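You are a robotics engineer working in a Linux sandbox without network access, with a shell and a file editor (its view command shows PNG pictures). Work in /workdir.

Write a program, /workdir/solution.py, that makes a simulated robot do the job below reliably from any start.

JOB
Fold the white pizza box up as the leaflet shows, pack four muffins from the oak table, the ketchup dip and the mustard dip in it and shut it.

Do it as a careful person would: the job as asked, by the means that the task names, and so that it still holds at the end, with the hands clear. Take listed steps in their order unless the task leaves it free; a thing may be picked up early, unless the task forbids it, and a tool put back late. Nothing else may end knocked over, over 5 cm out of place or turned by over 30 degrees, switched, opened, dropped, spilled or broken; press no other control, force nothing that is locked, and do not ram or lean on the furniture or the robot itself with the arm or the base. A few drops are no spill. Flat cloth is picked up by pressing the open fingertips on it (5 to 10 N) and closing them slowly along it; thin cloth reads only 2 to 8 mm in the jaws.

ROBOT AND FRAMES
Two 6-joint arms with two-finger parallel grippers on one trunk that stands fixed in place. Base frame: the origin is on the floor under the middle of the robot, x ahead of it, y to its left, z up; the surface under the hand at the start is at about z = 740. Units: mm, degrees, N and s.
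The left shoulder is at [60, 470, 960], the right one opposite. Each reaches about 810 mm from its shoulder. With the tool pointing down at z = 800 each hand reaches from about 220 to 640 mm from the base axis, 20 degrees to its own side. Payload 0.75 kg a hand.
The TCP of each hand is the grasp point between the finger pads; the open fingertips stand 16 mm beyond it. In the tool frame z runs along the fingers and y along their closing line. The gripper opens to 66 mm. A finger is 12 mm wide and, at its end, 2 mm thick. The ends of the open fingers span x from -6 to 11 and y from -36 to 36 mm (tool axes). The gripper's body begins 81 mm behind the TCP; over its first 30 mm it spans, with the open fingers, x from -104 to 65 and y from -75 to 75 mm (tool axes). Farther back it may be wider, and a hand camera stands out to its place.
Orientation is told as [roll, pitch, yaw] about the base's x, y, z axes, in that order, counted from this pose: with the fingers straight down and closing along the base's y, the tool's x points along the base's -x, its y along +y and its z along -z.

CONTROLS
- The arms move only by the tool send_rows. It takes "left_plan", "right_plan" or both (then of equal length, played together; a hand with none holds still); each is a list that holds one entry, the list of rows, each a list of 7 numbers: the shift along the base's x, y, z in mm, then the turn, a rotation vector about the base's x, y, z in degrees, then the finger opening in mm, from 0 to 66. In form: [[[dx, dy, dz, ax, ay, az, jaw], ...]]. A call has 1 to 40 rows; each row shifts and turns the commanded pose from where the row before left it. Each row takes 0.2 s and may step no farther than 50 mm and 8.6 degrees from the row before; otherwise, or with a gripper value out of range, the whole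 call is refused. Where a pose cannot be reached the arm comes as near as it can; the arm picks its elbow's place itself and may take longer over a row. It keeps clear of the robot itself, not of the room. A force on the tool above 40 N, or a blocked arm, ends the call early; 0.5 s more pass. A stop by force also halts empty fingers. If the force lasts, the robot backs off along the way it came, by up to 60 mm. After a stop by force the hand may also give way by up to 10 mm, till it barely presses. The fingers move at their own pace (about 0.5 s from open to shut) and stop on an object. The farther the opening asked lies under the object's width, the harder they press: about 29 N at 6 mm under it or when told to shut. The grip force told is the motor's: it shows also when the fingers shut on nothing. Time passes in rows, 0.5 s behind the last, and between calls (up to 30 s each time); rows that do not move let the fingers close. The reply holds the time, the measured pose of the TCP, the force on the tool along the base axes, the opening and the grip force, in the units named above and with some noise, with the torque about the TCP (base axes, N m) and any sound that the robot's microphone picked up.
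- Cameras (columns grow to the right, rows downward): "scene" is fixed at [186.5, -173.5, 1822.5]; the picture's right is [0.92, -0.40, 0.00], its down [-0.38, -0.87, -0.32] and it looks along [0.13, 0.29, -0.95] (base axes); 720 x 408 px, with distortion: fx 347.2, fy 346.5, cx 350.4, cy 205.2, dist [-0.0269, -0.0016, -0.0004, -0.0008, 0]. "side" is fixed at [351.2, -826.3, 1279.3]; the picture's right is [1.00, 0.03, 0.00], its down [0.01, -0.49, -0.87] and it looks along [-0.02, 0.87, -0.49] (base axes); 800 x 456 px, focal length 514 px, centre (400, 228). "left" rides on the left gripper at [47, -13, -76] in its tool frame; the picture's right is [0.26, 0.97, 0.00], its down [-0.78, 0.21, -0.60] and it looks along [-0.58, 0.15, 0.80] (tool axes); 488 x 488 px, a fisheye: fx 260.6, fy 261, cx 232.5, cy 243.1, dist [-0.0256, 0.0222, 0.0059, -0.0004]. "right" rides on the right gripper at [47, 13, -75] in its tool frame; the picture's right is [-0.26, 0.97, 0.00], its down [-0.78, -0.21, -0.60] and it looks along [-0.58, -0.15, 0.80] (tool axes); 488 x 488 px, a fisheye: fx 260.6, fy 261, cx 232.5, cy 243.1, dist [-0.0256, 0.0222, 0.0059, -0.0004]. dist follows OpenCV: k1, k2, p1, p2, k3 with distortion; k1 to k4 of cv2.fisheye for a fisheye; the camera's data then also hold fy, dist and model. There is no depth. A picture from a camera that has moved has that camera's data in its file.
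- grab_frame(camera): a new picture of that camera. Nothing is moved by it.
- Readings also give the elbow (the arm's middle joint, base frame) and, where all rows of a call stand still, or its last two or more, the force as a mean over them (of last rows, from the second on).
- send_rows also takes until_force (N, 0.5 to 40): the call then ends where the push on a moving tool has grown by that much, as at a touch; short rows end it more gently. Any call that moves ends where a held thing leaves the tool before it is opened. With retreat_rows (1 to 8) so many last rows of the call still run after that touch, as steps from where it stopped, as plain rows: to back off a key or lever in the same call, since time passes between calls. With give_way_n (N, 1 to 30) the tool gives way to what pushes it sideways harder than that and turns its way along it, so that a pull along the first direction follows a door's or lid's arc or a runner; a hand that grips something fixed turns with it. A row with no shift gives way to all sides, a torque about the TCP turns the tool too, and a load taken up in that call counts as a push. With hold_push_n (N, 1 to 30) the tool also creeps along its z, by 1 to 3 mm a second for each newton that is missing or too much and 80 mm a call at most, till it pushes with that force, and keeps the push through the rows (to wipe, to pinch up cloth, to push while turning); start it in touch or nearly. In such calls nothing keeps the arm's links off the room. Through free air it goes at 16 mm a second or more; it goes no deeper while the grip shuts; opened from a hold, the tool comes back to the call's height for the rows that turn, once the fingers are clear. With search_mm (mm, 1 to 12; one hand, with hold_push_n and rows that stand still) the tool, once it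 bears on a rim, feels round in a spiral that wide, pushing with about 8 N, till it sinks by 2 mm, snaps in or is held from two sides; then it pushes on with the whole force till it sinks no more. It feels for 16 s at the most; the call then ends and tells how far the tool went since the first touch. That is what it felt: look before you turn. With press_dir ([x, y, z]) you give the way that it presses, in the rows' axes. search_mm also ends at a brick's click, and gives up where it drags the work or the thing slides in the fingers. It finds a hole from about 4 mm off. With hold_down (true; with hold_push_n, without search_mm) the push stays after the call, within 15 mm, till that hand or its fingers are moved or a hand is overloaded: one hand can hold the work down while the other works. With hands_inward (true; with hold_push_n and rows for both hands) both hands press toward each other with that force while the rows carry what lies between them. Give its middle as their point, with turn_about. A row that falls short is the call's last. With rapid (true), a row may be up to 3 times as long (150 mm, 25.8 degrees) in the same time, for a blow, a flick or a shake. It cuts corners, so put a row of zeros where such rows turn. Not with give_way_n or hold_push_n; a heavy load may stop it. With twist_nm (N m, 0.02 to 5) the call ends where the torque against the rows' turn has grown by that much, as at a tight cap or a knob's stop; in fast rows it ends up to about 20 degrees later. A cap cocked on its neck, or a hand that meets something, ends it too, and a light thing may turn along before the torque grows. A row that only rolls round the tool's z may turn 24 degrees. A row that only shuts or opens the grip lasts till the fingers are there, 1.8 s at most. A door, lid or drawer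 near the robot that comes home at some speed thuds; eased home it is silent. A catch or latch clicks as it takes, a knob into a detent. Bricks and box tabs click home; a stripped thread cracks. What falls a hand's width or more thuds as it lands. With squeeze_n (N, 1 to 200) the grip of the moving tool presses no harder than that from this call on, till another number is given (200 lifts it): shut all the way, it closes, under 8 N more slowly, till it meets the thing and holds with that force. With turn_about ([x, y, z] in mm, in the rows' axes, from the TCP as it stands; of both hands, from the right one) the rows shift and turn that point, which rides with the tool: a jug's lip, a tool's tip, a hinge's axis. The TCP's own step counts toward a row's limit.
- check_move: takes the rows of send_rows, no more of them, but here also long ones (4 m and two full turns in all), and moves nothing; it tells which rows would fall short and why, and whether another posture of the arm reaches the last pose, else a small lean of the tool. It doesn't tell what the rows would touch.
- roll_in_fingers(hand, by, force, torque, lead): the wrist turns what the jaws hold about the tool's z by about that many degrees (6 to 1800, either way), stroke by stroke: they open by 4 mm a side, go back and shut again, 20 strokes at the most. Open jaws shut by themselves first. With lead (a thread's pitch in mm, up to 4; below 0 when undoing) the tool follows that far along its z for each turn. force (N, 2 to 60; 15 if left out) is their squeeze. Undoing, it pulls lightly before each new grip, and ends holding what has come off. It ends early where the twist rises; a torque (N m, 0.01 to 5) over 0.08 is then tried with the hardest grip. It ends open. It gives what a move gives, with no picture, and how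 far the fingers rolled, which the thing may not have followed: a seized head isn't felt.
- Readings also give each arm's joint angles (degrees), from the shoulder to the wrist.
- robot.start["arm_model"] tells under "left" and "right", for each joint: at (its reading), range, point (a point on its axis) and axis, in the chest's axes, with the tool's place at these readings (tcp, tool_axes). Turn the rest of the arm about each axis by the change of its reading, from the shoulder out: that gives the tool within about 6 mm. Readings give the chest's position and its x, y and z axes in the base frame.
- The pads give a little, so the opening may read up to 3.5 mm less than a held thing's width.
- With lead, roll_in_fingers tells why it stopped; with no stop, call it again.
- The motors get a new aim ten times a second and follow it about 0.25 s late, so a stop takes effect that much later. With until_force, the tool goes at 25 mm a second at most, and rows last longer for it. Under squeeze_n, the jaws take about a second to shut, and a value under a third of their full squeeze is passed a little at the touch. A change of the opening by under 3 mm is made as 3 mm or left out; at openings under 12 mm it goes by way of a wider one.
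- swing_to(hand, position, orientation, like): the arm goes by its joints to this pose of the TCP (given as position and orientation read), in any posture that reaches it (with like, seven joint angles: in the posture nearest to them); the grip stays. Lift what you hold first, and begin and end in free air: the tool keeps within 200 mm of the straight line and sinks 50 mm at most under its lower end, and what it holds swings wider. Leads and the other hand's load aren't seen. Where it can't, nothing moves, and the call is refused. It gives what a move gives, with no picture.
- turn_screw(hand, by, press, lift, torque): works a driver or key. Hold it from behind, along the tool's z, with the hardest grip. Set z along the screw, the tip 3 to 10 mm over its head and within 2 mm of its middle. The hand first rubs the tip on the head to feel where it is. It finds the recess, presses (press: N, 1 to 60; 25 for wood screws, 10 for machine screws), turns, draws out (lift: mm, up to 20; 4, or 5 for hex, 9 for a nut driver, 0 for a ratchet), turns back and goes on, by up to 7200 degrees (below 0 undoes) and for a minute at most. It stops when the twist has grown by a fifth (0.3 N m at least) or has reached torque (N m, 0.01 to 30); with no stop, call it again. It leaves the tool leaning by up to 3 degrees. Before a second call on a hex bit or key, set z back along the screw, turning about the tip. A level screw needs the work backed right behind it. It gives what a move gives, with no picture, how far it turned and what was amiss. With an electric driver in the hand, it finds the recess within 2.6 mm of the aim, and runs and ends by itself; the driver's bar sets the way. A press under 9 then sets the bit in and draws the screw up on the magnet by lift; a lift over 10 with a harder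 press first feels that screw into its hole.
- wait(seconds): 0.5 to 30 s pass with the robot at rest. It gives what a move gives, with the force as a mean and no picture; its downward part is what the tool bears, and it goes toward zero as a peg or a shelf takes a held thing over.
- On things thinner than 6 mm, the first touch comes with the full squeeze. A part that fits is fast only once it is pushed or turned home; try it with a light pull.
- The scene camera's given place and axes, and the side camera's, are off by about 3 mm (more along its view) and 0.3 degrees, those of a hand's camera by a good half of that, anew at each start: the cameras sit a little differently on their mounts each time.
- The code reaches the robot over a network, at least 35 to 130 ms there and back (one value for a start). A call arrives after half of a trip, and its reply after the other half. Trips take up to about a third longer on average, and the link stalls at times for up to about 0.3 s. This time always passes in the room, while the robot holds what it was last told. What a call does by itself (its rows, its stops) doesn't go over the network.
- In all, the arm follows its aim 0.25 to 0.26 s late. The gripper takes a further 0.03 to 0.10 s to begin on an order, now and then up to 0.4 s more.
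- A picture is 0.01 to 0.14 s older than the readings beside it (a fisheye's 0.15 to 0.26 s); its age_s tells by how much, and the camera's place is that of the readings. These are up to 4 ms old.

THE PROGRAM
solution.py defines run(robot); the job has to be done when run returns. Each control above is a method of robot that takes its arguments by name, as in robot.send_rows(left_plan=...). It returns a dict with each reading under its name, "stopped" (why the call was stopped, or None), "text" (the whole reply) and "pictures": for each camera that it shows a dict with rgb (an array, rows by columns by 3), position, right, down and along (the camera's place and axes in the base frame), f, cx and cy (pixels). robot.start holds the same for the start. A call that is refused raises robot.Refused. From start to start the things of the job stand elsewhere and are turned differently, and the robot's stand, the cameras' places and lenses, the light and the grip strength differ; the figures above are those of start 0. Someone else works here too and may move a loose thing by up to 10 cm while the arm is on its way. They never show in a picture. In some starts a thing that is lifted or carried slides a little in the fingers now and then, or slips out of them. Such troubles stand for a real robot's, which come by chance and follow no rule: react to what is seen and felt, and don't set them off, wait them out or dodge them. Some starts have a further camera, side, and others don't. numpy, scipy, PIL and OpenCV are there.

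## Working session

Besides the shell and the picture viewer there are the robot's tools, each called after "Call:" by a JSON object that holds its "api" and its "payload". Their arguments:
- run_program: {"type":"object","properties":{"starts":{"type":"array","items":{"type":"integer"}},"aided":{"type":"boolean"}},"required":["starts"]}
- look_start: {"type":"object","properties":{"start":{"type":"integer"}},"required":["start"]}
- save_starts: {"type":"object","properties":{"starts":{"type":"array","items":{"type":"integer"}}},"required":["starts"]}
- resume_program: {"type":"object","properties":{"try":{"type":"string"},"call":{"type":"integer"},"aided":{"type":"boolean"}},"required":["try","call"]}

Start 0 reads:
time_s: 0.0
left_position: [342.9, 318.0, 1064.5]
left_orientation: [0.3, 0.3, -0.1]
left_force: [-0.8, 0.3, 0.5]
left_ft_torque: [0.01, -0.01, -0.01]
left_width: 65.9
left_finger_force: 0.0
left_joint angles: [28.3, -7.0, 0.0, 97.1, -0.1, 90.3, 28.2]
left_elbow: [80.1, 459.1, 1265.1]
right_position: [354.0, 6.7, 979.0]
right_orientation: [-0.8, 0.5, 0.1]
right_force: [-0.7, -1.2, -0.3]
right_ft_torque: [0.05, -0.04, 0.05]
right_width: 65.9
right_finger_force: 0.0
right_joint angles: [58.3, 53.7, 0.0, 19.0, 0.0, 108.3, 58.2]
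right_elbow: [205.1, -233.9, 1090.1]
chest position: [0.0, 0.0, 960.1]
chest axes: [[1.0, 0.0, 0.0], [0.0, 1.0, 0.0], [0.0, 0.0, 1.0]]
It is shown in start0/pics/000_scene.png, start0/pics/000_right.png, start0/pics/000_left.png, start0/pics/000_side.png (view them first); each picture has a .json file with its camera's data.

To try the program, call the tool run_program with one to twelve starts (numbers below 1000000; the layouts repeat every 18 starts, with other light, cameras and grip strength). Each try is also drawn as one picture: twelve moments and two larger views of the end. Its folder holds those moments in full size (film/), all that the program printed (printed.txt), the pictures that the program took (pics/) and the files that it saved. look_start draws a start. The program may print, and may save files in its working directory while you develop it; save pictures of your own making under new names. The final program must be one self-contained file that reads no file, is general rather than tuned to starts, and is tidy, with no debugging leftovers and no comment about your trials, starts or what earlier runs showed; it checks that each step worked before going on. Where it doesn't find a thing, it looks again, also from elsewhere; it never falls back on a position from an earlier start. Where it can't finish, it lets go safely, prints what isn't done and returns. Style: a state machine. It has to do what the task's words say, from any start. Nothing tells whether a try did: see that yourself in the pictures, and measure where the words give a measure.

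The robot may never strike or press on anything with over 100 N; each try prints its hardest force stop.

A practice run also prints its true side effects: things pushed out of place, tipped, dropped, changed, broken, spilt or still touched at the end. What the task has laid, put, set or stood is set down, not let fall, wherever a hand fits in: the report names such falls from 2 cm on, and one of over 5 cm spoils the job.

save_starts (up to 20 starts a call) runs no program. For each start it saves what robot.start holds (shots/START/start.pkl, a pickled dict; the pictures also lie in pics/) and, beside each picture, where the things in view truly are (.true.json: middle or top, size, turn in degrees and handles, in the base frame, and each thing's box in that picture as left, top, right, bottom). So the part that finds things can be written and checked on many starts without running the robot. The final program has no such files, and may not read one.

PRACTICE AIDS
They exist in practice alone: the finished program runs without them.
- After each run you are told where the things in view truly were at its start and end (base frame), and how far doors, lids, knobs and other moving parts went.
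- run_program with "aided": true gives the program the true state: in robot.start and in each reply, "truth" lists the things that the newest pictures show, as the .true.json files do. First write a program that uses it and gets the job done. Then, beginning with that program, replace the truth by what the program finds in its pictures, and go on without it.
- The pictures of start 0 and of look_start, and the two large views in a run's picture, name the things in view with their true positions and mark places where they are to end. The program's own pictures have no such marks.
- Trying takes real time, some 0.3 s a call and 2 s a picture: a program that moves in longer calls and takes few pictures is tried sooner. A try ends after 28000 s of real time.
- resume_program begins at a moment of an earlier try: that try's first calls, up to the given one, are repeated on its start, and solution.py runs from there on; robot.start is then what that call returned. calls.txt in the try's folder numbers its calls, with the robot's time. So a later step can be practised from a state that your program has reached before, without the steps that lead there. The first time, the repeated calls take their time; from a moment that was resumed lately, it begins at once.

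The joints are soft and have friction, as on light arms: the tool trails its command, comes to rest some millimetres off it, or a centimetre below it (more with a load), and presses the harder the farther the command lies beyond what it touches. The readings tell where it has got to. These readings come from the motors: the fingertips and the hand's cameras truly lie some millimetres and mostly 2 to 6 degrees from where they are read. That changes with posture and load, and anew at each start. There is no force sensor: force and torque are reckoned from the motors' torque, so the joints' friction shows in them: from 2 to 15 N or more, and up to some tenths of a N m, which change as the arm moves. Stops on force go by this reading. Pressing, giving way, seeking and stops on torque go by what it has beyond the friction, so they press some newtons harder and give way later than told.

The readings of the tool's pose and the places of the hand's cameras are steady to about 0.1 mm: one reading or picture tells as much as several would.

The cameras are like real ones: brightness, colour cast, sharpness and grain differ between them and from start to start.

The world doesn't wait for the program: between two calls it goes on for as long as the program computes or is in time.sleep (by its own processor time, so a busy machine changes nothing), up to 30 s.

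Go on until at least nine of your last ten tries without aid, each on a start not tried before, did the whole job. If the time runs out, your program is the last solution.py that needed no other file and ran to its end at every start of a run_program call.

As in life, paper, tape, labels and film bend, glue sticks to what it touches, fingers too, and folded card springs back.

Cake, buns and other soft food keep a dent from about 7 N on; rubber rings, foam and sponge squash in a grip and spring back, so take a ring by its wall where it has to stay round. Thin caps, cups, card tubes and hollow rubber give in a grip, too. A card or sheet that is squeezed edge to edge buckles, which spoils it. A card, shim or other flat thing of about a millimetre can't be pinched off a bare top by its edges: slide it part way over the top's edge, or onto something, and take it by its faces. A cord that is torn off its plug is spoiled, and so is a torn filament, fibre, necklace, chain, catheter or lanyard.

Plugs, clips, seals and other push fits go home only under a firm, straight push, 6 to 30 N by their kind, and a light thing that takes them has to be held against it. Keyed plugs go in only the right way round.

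```bash
cd /workdir; ls -laR . | head -50; nproc; free -g; python3 -c "import cv2, numpy, scipy; print(cv2.__version__, numpy.__version__, scipy.__version__)"; pip list 2>/dev/null
```

```text
.:
total 16
drwxr-xr-x  4 agent agent 4096 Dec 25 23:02 .
drwxr-xr-x 22 root  root  4096 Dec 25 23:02 ..
drwxr-xr-x  2 agent agent 4096 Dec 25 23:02 pics
drwxr-xr-x  3 agent agent 4096 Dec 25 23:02 start0

./pics:
total 8
drwxr-xr-x 2 agent agent 4096 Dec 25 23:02 .
drwxr-xr-x 4 agent agent 4096 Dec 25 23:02 ..

./start0:
total 12
drwxr-xr-x 3 agent agent 4096 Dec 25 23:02 .
drwxr-xr-x 4 agent agent 4096 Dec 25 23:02 ..
drwxr-xr-x 2 agent agent 4096 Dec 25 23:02 pics

./start0/pics:
total 1736
drwxr-xr-x 2 agent agent   4096 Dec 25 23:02 .
drwxr-xr-x 3 agent agent   4096 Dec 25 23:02 ..
-rw-r--r-- 1 agent agent    271 Jan  1  1970 000_left.json
-rw-r--r-- 1 agent agent 317727 Jan  1  1970 000_left.png
-rw-r--r-- 1 agent agent    272 Jan  1  1970 000_right.json
-rw-r--r-- 1 agent agent 350935 Jan  1  1970 000_right.png
-rw-r--r-- 1 agent agent    277 Jan  1  1970 000_scene.json
-rw-r--r-- 1 agent agent 455714 Jan  1  1970 000_scene.png
-rw-r--r-- 1 agent agent    196 Jan  1  1970 000_side.json
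-rw-r--r-- 1 agent agent 620457 Jan  1  1970 000_side.png
2
               total        used        free      shared  buff/cache   available
Mem:               3           0           3           0           0           3
Swap:              0           0           0
4.12.0 2.3.5 1.16.1
```

View /workdir/start0/pics/000_scene.png

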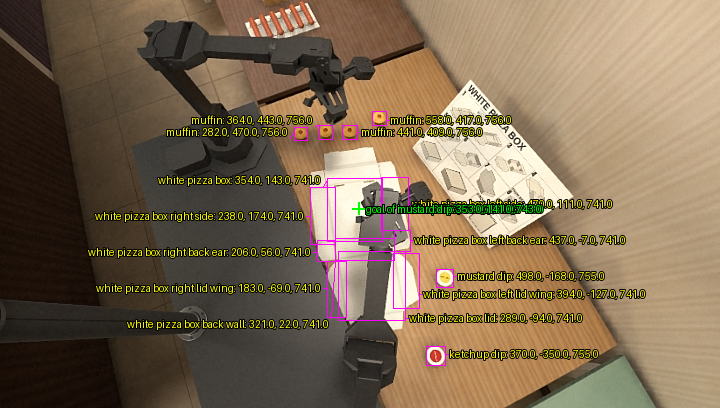

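View /workdir/start0/pics/000_right.png

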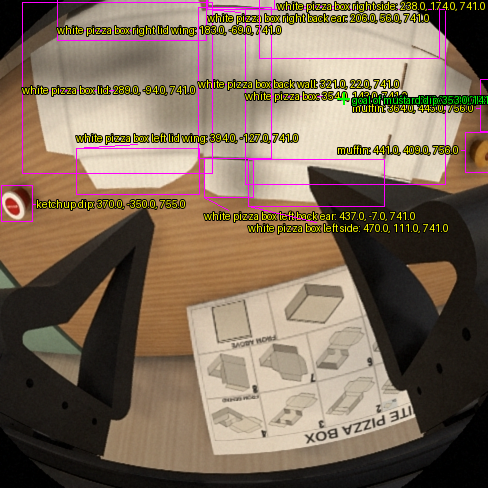

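View /workdir/start0/pics/000_left.png

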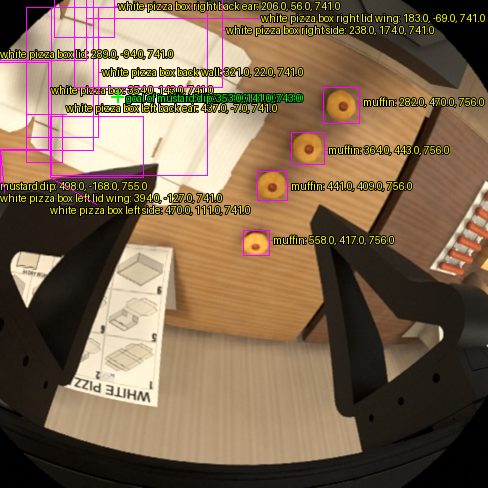

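View /workdir/start0/pics/000_side.png

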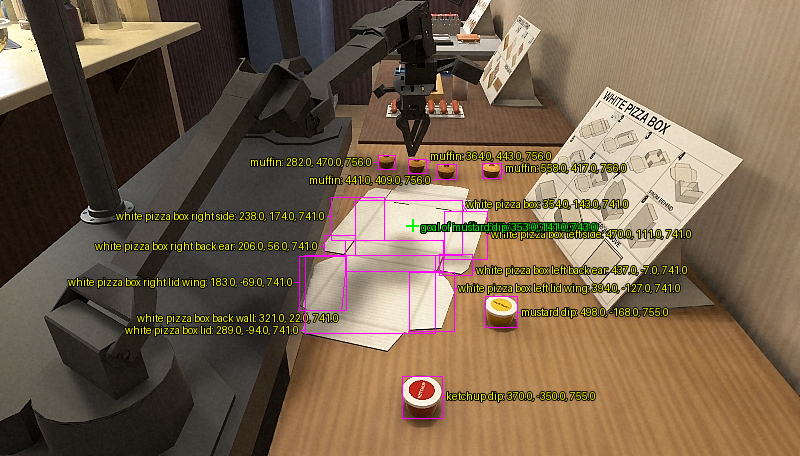

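Call:
{"api": "save_starts", "payload": {"starts": [0,1,2,3,4,5,6,7,8,9,10,11,12,13,14,15,16,17]}}

```text
shots/0: start.pkl, pics/000_scene.true.json, pics/000_right.true.json, pics/000_left.true.json, pics/000_side.true.json
shots/1: start.pkl, pics/000_scene.true.json, pics/000_right.true.json, pics/000_left.true.json, pics/000_side.true.json
shots/2: start.pkl, pics/000_scene.true.json, pics/000_right.true.json, pics/000_left.true.json, pics/000_side.true.json
shots/3: start.pkl, pics/000_scene.true.json, pics/000_right.true.json, pics/000_left.true.json, pics/000_side.true.json
shots/4: start.pkl, pics/000_scene.true.json, pics/000_right.true.json, pics/000_left.true.json, pics/000_side.true.json
shots/5: start.pkl, pics/000_scene.true.json, pics/000_right.true.json, pics/000_left.true.json, pics/000_side.true.json
shots/6: start.pkl, pics/000_scene.true.json, pics/000_right.true.json, pics/000_left.true.json, pics/000_side.true.json
shots/7: start.pkl, pics/000_scene.true.json, pics/000_right.true.json, pics/000_left.true.json, pics/000_side.true.json
shots/8: start.pkl, pics/000_scene.true.json, pics/000_right.true.json, pics/000_left.true.json, pics/000_side.true.json
shots/9: start.pkl, pics/000_scene.true.json, pics/000_right.true.json, pics/000_left.true.json, pics/000_side.true.json
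shots/10: start.pkl, pics/000_scene.true.json, pics/000_right.true.json, pics/000_left.true.json, pics/000_side.true.json
shots/11: start.pkl, pics/000_scene.true.json, pics/000_right.true.json, pics/000_left.true.json, pics/000_side.true.json
shots/12: start.pkl, pics/000_scene.true.json, pics/000_right.true.json, pics/000_left.true.json, pics/000_side.true.json
shots/13: start.pkl, pics/000_scene.true.json, pics/000_right.true.json, pics/000_left.true.json, pics/000_side.true.json
shots/14: start.pkl, pics/000_scene.true.json, pics/000_right.true.json, pics/000_left.true.json, pics/000_side.true.json
shots/15: start.pkl, pics/000_scene.true.json, pics/000_right.true.json, pics/000_left.true.json, pics/000_side.true.json
shots/16: start.pkl, pics/000_scene.true.json, pics/000_right.true.json, pics/000_left.true.json, pics/000_side.true.json
shots/17: start.pkl, pics/000_scene.true.json, pics/000_right.true.json, pics/000_left.true.json, pics/000_side.true.json
```

```bash
cd /workdir; cat start0/pics/*.json; ls -R shots | head -40
```

```text
{"position": [295.3, 304.5, 1140.0], "right": [-0.254, 0.9672, 0.0068], "down": [0.779, 0.2004, 0.5941], "along": [0.5732, 0.1562, -0.8044], "f": 260.6, "cx": 232.5, "cy": 243.1, "fy": 261.0, "dist": [-0.0256, 0.0222, 0.0059, -0.0004], "model": "fisheye", "age_s": 0.254}{"position": [307.2, 19.3, 1055.0], "right": [0.2544, 0.967, -0.0151], "down": [0.7803, -0.196, 0.5938], "along": [0.5713, -0.1628, -0.8044], "f": 260.6, "cx": 232.5, "cy": 243.1, "fy": 261.0, "dist": [-0.0256, 0.0222, 0.0059, -0.0004], "model": "fisheye", "age_s": 0.223}{"position": [186.5, -173.5, 1822.5], "right": [0.9151, -0.4032, 0.0], "down": [-0.382, -0.8668, -0.3206], "along": [0.1293, 0.2934, -0.9472], "f": 347.2, "cx": 350.4, "cy": 205.2, "fy": 346.5, "dist":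 [-0.0269, -0.0016, -0.0004, -0.0008, 0], "model": "radial", "age_s": 0.124}{"position": [351.2, -826.3, 1279.3], "right": [0.9996, 0.0269, 0.0], "down": [0.0131, -0.4886, -0.8724], "along": [-0.0234, 0.8721, -0.4888], "f": 514.3, "cx": 400.0, "cy": 228.0, "age_s": 0.075}shots:
0
1
10
11
12
13
14
15
16
17
2
3
4
5
6
7
8
9

shots/0:
pics
start.pkl

shots/0/pics:
000_left.json
000_left.png
000_left.true.json
000_right.json
000_right.png
000_right.true.json
000_scene.json
000_scene.png
000_scene.true.json
000_side.json
000_side.png
000_side.true.json

shots/1:
pics
```

```bash
cd /workdir; cat shots/0/pics/000_scene.true.json; echo; cat shots/0/pics/000_side.true.json; echo; python3 -c "
import pickle
d=pickle.load(open('shots/0/start.pkl','rb'))
for k,v in d.items():
    if k=='pictures':
        for c,p in v.items(): print(c,{a:(b if a!='rgb' else b.shape) for a,b in p.items()})
    else: print(k,v)
"
```

```text
{"time_s": 0.0, "things": [{"name": "white pizza box", "centre": [354.0, 143.0, 741.0], "size": [183.0, 193.0, 3.0], "yaw": 165.0, "tilt": 0, "foot_top_z": [740.0, 743.0], "box": [327, 178, 382, 241]}, {"name": "muffin", "centre": [364.0, 443.0, 756.0], "size": [48.0, 48.0, 32.0], "yaw": 12.0, "tilt": 0, "foot_top_z": [740.0, 772.0], "box": [319, 125, 332, 139]}, {"name": "white pizza box inside", "top": [353.0, 141.0, 743.0], "size": [156.0, 156.0], "yaw": 165.0}, {"name": "muffin", "centre": [558.0, 417.0, 756.0], "size": [48.0, 48.0, 32.0], "yaw": 88.0, "tilt": 0, "foot_top_z": [740.0, 772.0], "box": [372, 111, 386, 125]}, {"name": "muffin", "centre": [282.0, 470.0, 756.0], "size": [48.0, 48.0, 32.0], "yaw": -60.0, "tilt": 0, "foot_top_z": [740.0, 772.0], "box": [294, 127, 307, 140]}, {"name": "muffin", "centre": [441.0, 409.0, 756.0], "size": [48.0, 48.0, 32.0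], "yaw": 64.0, "tilt": 0, "foot_top_z": [740.0, 772.0], "box": [342, 125, 357, 139]}, {"name": "ketchup dip", "centre": [370.0, -350.0, 755.0], "size": [51.0, 51.0, 31.0], "yaw": 75.0, "tilt": 0, "foot_top_z": [740.0, 771.0], "box": [426, 346, 445, 365]}, {"name": "mustard dip", "centre": [498.0, -168.0, 755.0], "size": [51.0, 51.0, 31.0], "yaw": -37.0, "tilt": 0, "foot_top_z": [740.0, 771.0], "box": [436, 269, 453, 287]}, {"name": "white pizza box back wall", "centre": [321.0, 22.0, 741.0], "moves": "turns", "axis": [-0.96, 0.26, 0.0], "pivot": [328.0, 49.0, 741.0], "now": -0.0, "shut_open": [90.0, 0.0], "box": [335, 238, 394, 260]}, {"name": "white pizza box left back ear", "centre": [437.0, -7.0, 741.0], "handles": [[421.0, -26.0, 741.0]], "moves": "turns", "axis": [-0.96, 0.26, 0.0], "pivot": [446.0, 21.0, 741.0], "now": 0.0, "shut_open": [90.0, 0.0], "box": [394, 230, 410, 251]}, {"name": "white pizza box lid", "centre": [289.0, -94.0, 741.0], "moves": "turns", "axis": [-0.96, 0.26, 0.0], "pivot": [313.0, -6.0, 741.0], "now": 0.0, "shut_open": [90.0, 0.0], "box": [338, 251, 405, 320]}, {"name": "white pizza box left lid wing", "centre": [394.0, -127.0, 741.0], "handles": [[408.0, -144.0, 741.0]], "moves": "turns", "axis": [-0.26, -0.96, 0.0], "pivot": [373.0, -117.0, 741.0], "now": 0.0, "shut_open": [90.0, 0.0], "box": [393, 253, 419, 308]}, {"name": "white pizza box left side", "centre": [470.0, 111.0, 741.0], "moves": "turns", "axis": [-0.26, -0.96, 0.0], "pivot": [442.0, 118.0, 741.0], "now": 0.0, "shut_open": [90.0, 0.0], "box": [381, 177, 408, 230]}, {"name": "white pizza box right back ear", "centre": [206.0, 56.0, 741.0], "handles": [[204.0, 33.0, 741.0]], "moves": "turns", "axis": [-0.96, 0.26, 0.0], "pivot": [213.0, 84.0, 741.0], "now": 0.0, "shut_open": [90.0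, 0.0], "box": [317, 240, 335, 261]}, {"name": "white pizza box right lid wing", "centre": [183.0, -69.0, 741.0], "handles": [[161.0, -77.0, 741.0]], "moves": "turns", "axis": [0.26, 0.96, 0.0], "pivot": [205.0, -71.0, 741.0], "now": 0.0, "shut_open": [90.0, 0.0], "box": [327, 261, 346, 317]}, {"name": "white pizza box right side", "centre": [238.0, 174.0, 741.0], "moves": "turns", "axis": [0.26, 0.96, 0.0], "pivot": [266.0, 167.0, 741.0], "now": 0.0, "shut_open": [90.0, 0.0], "box": [310, 187, 335, 244]}]}
{"time_s": 0.0, "things": [{"name": "white pizza box", "centre": [354.0, 143.0, 741.0], "size": [183.0, 193.0, 3.0], "yaw": 165.0, "tilt": 0, "foot_top_z": [740.0, 743.0], "box": [355, 200, 462, 255]}, {"name": "muffin", "centre": [364.0, 443.0, 756.0], "size": [48.0, 48.0, 32.0], "yaw": 12.0, "tilt": 0, "foot_top_z": [740.0, 772.0], "box": [408, 159, 426, 173]}, {"name": "white pizza box inside", "top": [353.0, 141.0, 743.0], "size": [156.0, 156.0], "yaw": 165.0}, {"name": "muffin", "centre": [558.0, 417.0, 756.0], "size": [48.0, 48.0, 32.0], "yaw": 88.0, "tilt": 0, "foot_top_z": [740.0, 772.0], "box": [482, 163, 501, 178]}, {"name": "muffin", "centre": [282.0, 470.0, 756.0], "size": [48.0, 48.0, 32.0], "yaw": -60.0, "tilt": 0, "foot_top_z": [740.0, 772.0], "box": [378, 155, 395, 169]}, {"name": "muffin", "centre": [441.0, 409.0, 756.0], "size": [48.0, 48.0, 32.0], "yaw": 64.0, "tilt": 0, "foot_top_z": [740.0, 772.0], "box": [437, 164, 456, 179]}, {"name": "ketchup dip", "centre": [370.0, -350.0, 755.0], "size": [51.0, 51.0, 31.0], "yaw": 75.0, "tilt": 0, "foot_top_z": [740.0, 771.0], "box": [402, 376, 442, 418]}, {"name": "mustard dip", "centre": [498.0, -168.0, 755.0], "size": [51.0, 51.0, 31.0], "yaw": -37.0, "tilt": 0, "foot_top_z": [740.0, 771.0], "box": [485, 296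, 517, 327]}, {"name": "white pizza box back wall", "centre": [321.0, 22.0, 741.0], "moves": "turns", "axis": [-0.96, 0.26, 0.0], "pivot": [328.0, 49.0, 741.0], "now": -0.0, "shut_open": [90.0, 0.0], "box": [345, 240, 443, 271]}, {"name": "white pizza box left back ear", "centre": [437.0, -7.0, 741.0], "handles": [[421.0, -26.0, 741.0]], "moves": "turns", "axis": [-0.96, 0.26, 0.0], "pivot": [446.0, 21.0, 741.0], "now": 0.0, "shut_open": [90.0, 0.0], "box": [439, 254, 472, 275]}, {"name": "white pizza box lid", "centre": [289.0, -94.0, 741.0], "moves": "turns", "axis": [-0.96, 0.26, 0.0], "pivot": [313.0, -6.0, 741.0], "now": 0.0, "shut_open": [90.0, 0.0], "box": [305, 255, 435, 333]}, {"name": "white pizza box left lid wing", "centre": [394.0, -127.0, 741.0], "handles": [[408.0, -144.0, 741.0]], "moves": "turns", "axis": [-0.26, -0.96, 0.0], "pivot": [373.0, -117.0, 741.0], "now": 0.0, "shut_open": [90.0, 0.0], "box": [409, 272, 454, 331]}, {"name": "white pizza box left side", "centre": [470.0, 111.0, 741.0], "moves": "turns", "axis": [-0.26, -0.96, 0.0], "pivot": [442.0, 118.0, 741.0], "now": 0.0, "shut_open": [90.0, 0.0], "box": [444, 211, 487, 259]}, {"name": "white pizza box right back ear", "centre": [206.0, 56.0, 741.0], "handles": [[204.0, 33.0, 741.0]], "moves": "turns", "axis": [-0.96, 0.26, 0.0], "pivot": [213.0, 84.0, 741.0], "now": 0.0, "shut_open": [90.0, 0.0], "box": [324, 235, 355, 255]}, {"name": "white pizza box right lid wing", "centre": [183.0, -69.0, 741.0], "handles": [[161.0, -77.0, 741.0]], "moves": "turns", "axis": [0.26, 0.96, 0.0], "pivot": [205.0, -71.0, 741.0], "now": 0.0, "shut_open": [90.0, 0.0], "box": [299, 256, 346, 310]}, {"name": "white pizza box right side", "centre": [238.0, 174.0, 741.0], "moves": "turns", "axis": [0.26, 0.96, 0.0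], "pivot": [266.0, 167.0, 741.0], "now": 0.0, "shut_open": [90.0, 0.0], "box": [331, 197, 384, 240]}]}
stopped None
text time_s: 0.0
left_position: [342.9, 318.0, 1064.5]
left_orientation: [0.3, 0.3, -0.1]
left_force: [-0.8, 0.3, 0.5]
left_ft_torque: [0.01, -0.01, -0.01]
left_width: 65.9
left_finger_force: 0.0
left_joint angles: [28.3, -7.0, 0.0, 97.1, -0.1, 90.3, 28.2]
left_elbow: [80.1, 459.1, 1265.1]
right_position: [354.0, 6.7, 979.0]
right_orientation: [-0.8, 0.5, 0.1]
right_force: [-0.7, -1.2, -0.3]
right_ft_torque: [0.05, -0.04, 0.05]
right_width: 65.9
right_finger_force: 0.0
right_joint angles: [58.3, 53.7, 0.0, 19.0, 0.0, 108.3, 58.2]
right_elbow: [205.1, -233.9, 1090.1]
chest position: [0.0, 0.0, 960.1]
chest axes: [[1.0, 0.0, 0.0], [0.0, 1.0, 0.0], [0.0, 0.0, 1.0]]
time_s 0.0
left_position [342.9, 318.0, 1064.5]
left_orientation [0.3, 0.3, -0.1]
left_force [-0.8, 0.3, 0.5]
left_ft_torque [0.01, -0.01, -0.01]
left_width 65.9
left_finger_force 0.0
left_joint angles [28.3, -7.0, 0.0, 97.1, -0.1, 90.3, 28.2]
left_elbow [80.1, 459.1, 1265.1]
right_position [354.0, 6.7, 979.0]
right_orientation [-0.8, 0.5, 0.1]
right_force [-0.7, -1.2, -0.3]
right_ft_torque [0.05, -0.04, 0.05]
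right_width 65.9
right_finger_force 0.0
right_joint angles [58.3, 53.7, 0.0, 19.0, 0.0, 108.3, 58.2]
right_elbow [205.1, -233.9, 1090.1]
chest position [0.0, 0.0, 960.1]
chest axes [[1.0, 0.0, 0.0], [0.0, 1.0, 0.0], [0.0, 0.0, 1.0]]
scene {'position': array([ 186.5, -173.5, 1822.5]), 'right': array([ 0.9151, -0.4032,  0.    ]), 'down': array([-0.382 , -0.8668, -0.3206]), 'along': array([ 0.1293,  0.2934, -0.9472]), 'f': 347.2, 'cx': 350.4, 'cy': 205.2, 'fy': 346.5, 'dist': array([-0.0269, -0.0016, -0.0004, -0.0008,  0.    ]), 'model': 'radial', 'age_s': 0.124, 'rgb': (408, 720, 3)}
right {'position': array([ 307.2,   19.3, 1055. ]), 'right': array([ 0.2544,  0.967 , -0.0151]), 'down': array([ 0.7803, -0.196 ,  0.5938]), 'along': array([ 0.5713, -0.1628, -0.8044]), 'f': 260.6, 'cx': 232.5, 'cy': 243.1, 'fy': 261.0, 'dist': array([-0.0256,  0.0222,  0.0059, -0.0004]), 'model': 'fisheye', 'age_s': 0.223, 'rgb': (488, 488, 3)}
left {'position': array([ 295.3,  304.5, 1140. ]), 'right': array([-0.254 ,  0.9672,  0.0068]), 'down': array([0.779 , 0.2004, 0.5941]), 'along': array([ 0.5732,  0.1562, -0.8044]), 'f': 260.6, 'cx': 232.5, 'cy': 243.1, 'fy': 261.0, 'dist': array([-0.0256,  0.0222,  0.0059, -0.0004]), 'model': 'fisheye', 'age_s': 0.254, 'rgb': (488, 488, 3)}
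side {'position': array([ 351.2, -826.3, 1279.3]), 'right': array([0.9996, 0.0269, 0.    ]), 'down': array([ 0.0131, -0.4886, -0.8724]), 'along': array([-0.0234,  0.8721, -0.4888]), 'f': 514.3, 'cx': 400.0, 'cy': 228.0, 'age_s': 0.075, 'rgb': (456, 800, 3)}
arm_model {'left': {'at': [28.33, -6.98, 0.0, 97.12, -0.09, 90.33, 28.19], 'range': [[-175.0, 175.0], [-104.0, 70.0], [0.0, 0.0], [2.0, 178.0], [-175.0, 175.0], [-105.0, 126.0], [-175.0, 175.0]], 'point': [[60.0, 470.0, -48.0], [60.0, 470.0, 0.0], [60.0, 470.0, 0.0], [80.0, 459.2, 305.0], [256.0, 364.3, 304.5], [344.0, 316.9, 304.3], [343.3, 317.5, 199.5]], 'axis': [[0.0, 0.0, -1.0], [0.4745, 0.8803, 0.0], [0.0, 0.0, 0.0], [0.4745, 0.8803, 0.0], [-0.8803, 0.4745, 0.0025], [0.4745, 0.8803, 0.0016], [0.0066, -0.0053, 1.0]], 'slides': [False, False, False, False, False, False, False], 'tcp': [342.8, 318.0, 104.5], 'tool_axes': [[-1.0, 0.0015, 0.0058], [0.0016, 1.0, 0.0053], [-0.0058, 0.0053, -1.0]]}, 'right': {'at': [58.34, 53.71, 0.0, 18.99, 0.03, 108.26, 58.2], 'range': [[-175.0, 175.0], [-104.0, 70.0], [0.0, 0.0], [2.0, 178.0], [-175.0, 175.0], [-105.0, 126.0], [-175.0, 175.0]], 'point': [[60.0, -470.0, -48.1], [60.0, -470.0, 0.0], [60.0, -470.0, 0.0], [205.4, -234.2, 129.5], [305.6, -71.6, 189.0], [355.8, 9.6, 218.7], [354.8, 8.2, 114.0]], 'axis': [[0.0, 0.0, 1.0], [-0.8512, 0.5249, 0.0], [0.0, 0.0, 0.0], [-0.8512, 0.5249, 0.0], [0.5011, 0.8127, 0.2973], [-0.8513, 0.5247, 0.0005], [-0.0092, -0.014, -0.9999]], 'slides': [False, False, False, False, False, False, False], 'tcp': [354.0, 6.8, 19.0], 'tool_axes': [[-1.0, -0.0017, 0.0084], [-0.0018, 0.9999, -0.014], [-0.0084, -0.014, -0.9999]]}}
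```

```bash
cd /workdir; mkdir -p tmp; python3 -c "
import cv2
for c in ['scene','side','right','left']:
    im=cv2.imread(f'shots/0/pics/000_{c}.png')
    cv2.imwrite(f'tmp/s0_{c}.png',cv2.resize(im,None,fx=2.2,fy=2.2,interpolation=cv2.INTER_CUBIC))
"
```

```text
(no output)
```

View /workdir/tmp/s0_side.png

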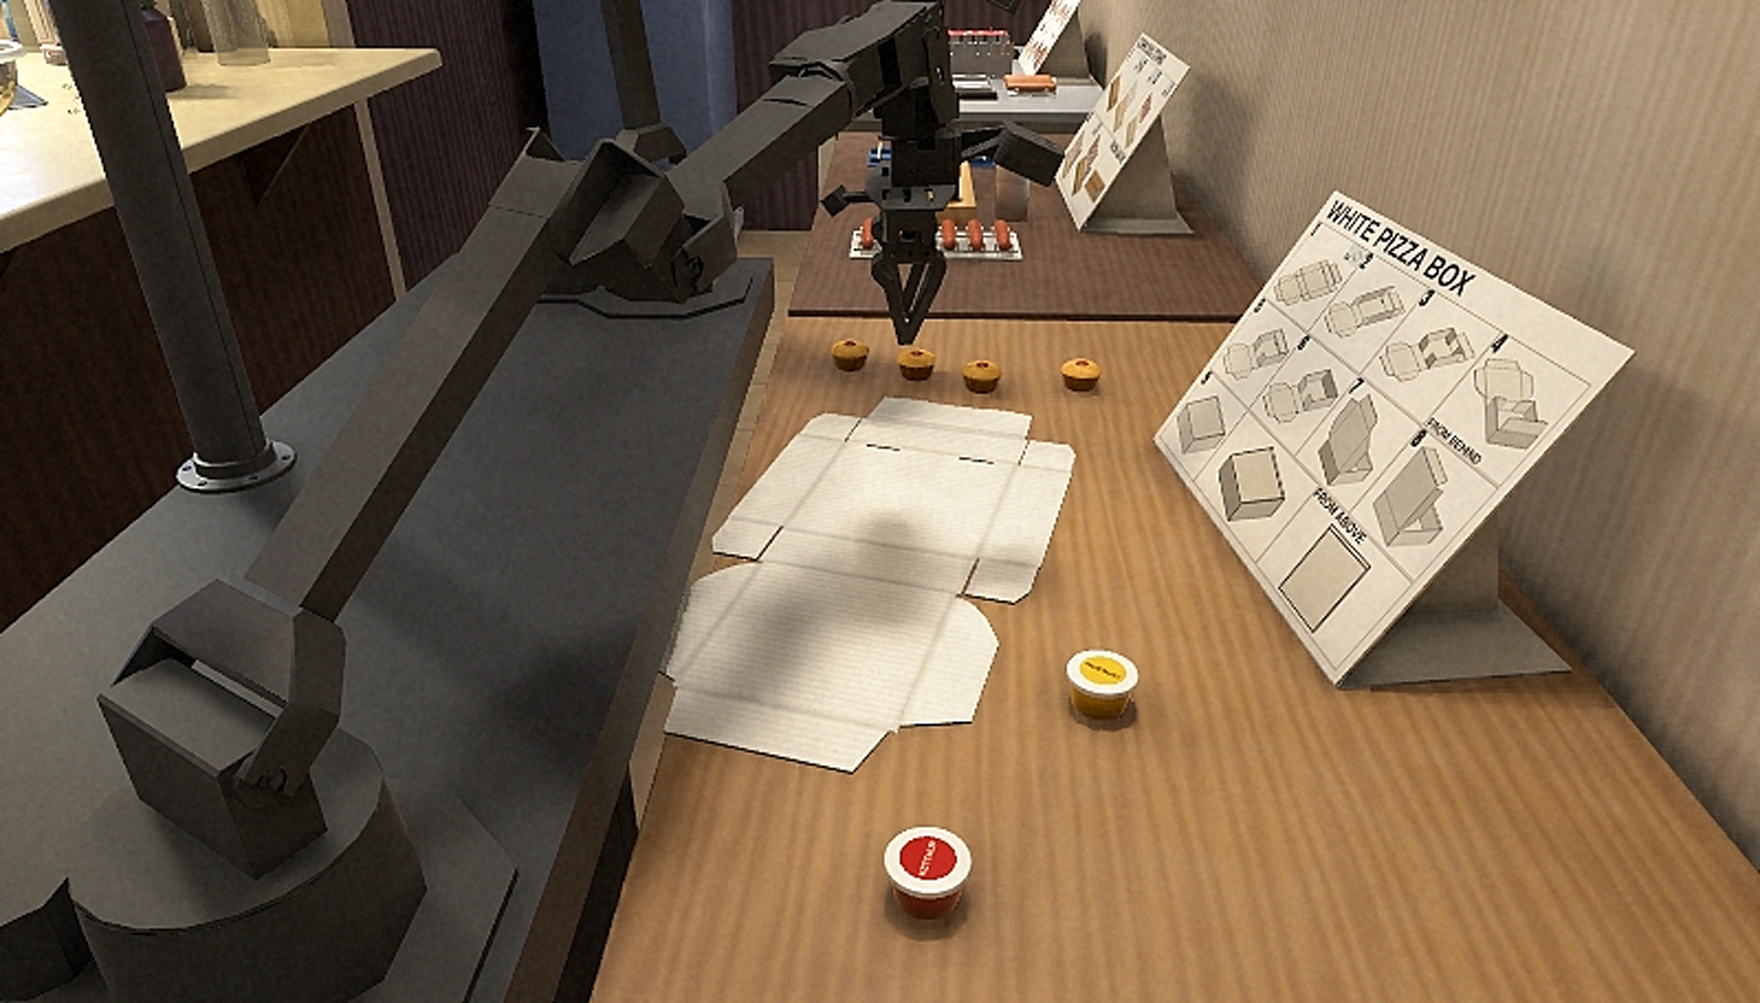

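View /workdir/tmp/s0_right.png

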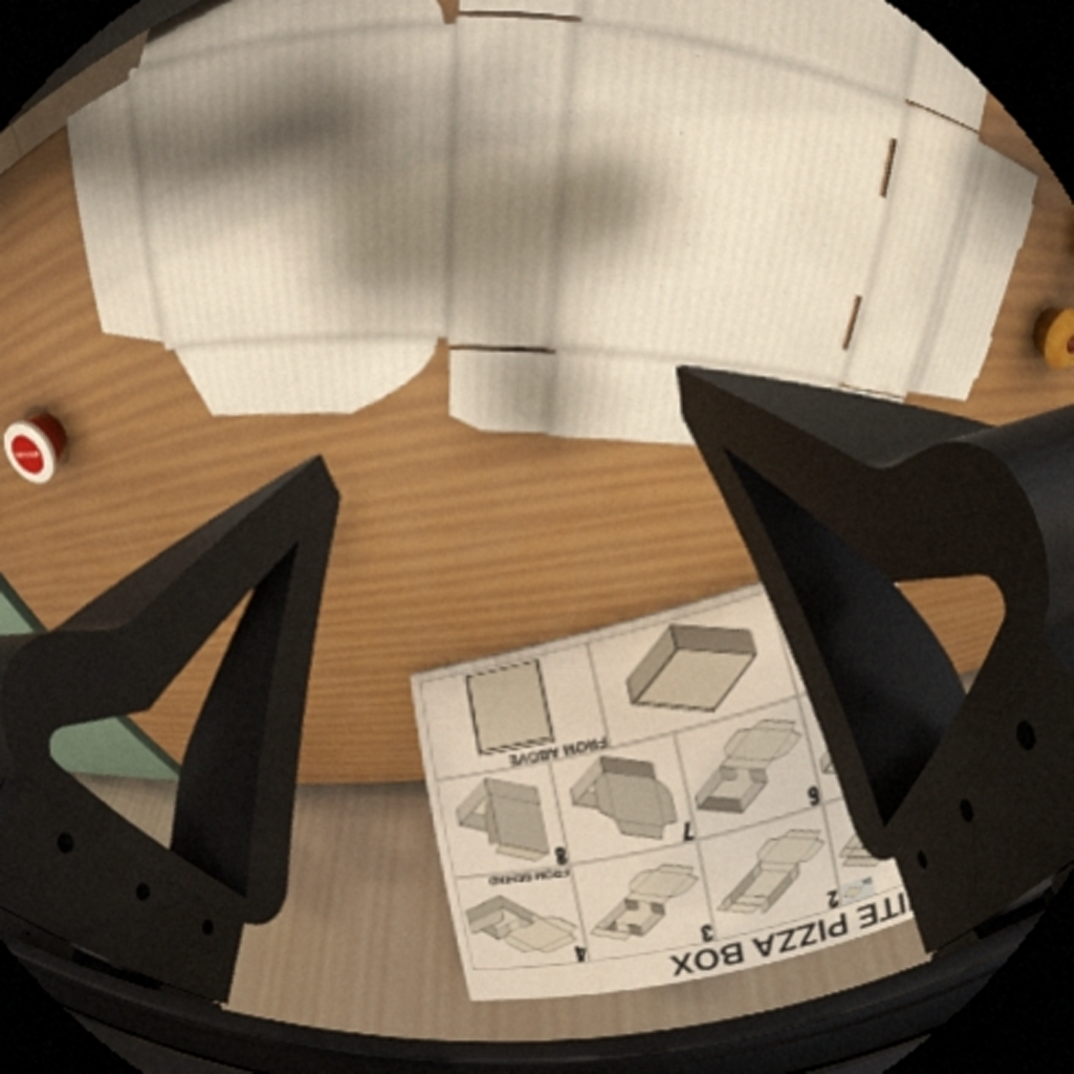

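```bash
cd /workdir; python3 -c "
import cv2, numpy as np
ims=[cv2.imread(f'shots/{s}/pics/000_scene.png') for s in range(18)]
print([i.shape for i in ims])
for k in range(2):
    rows=[np.hstack([cv2.resize(ims[k*9+r*3+c],(640,362)) for c in range(3)]) for r in range(3)]
    cv2.imwrite(f'tmp/scenes{k}.png',np.vstack(rows))
"
python3 - <<'E'
import json,pickle
for s in range(18):
    t=json.load(open(f'/workdir/shots/{s}/pics/000_scene.true.json'))['things']
    d=pickle.load(open(f'/workdir/shots/{s}/start.pkl','rb'))
    print(s,d['left_position'],d['right_position'],d['chest position'],d['scene']['position'], d['side']['position'])
    for x in t:
        if x['name'] in('white pizza box','white pizza box inside','muffin','ketchup dip','mustard dip'): print('   ',x['name'],x.get('centre',x.get('top')),x['size'],x['yaw'])
        elif 'white pizza' not in x['name']: print('   ??',x)
E
```

```text
[(408, 720, 3), (408, 720, 3), (408, 720, 3), (408, 720, 3), (408, 720, 3), (408, 720, 3), (408, 720, 3), (408, 720, 3), (408, 720, 3), (408, 720, 3), (408, 720, 3), (408, 720, 3), (408, 720, 3), (408, 720, 3), (408, 720, 3), (408, 720, 3), (408, 720, 3), (408, 720, 3)]Traceback (most recent call last):
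  File "<stdin>", line 5, in <module>
KeyError: 'scene'
```

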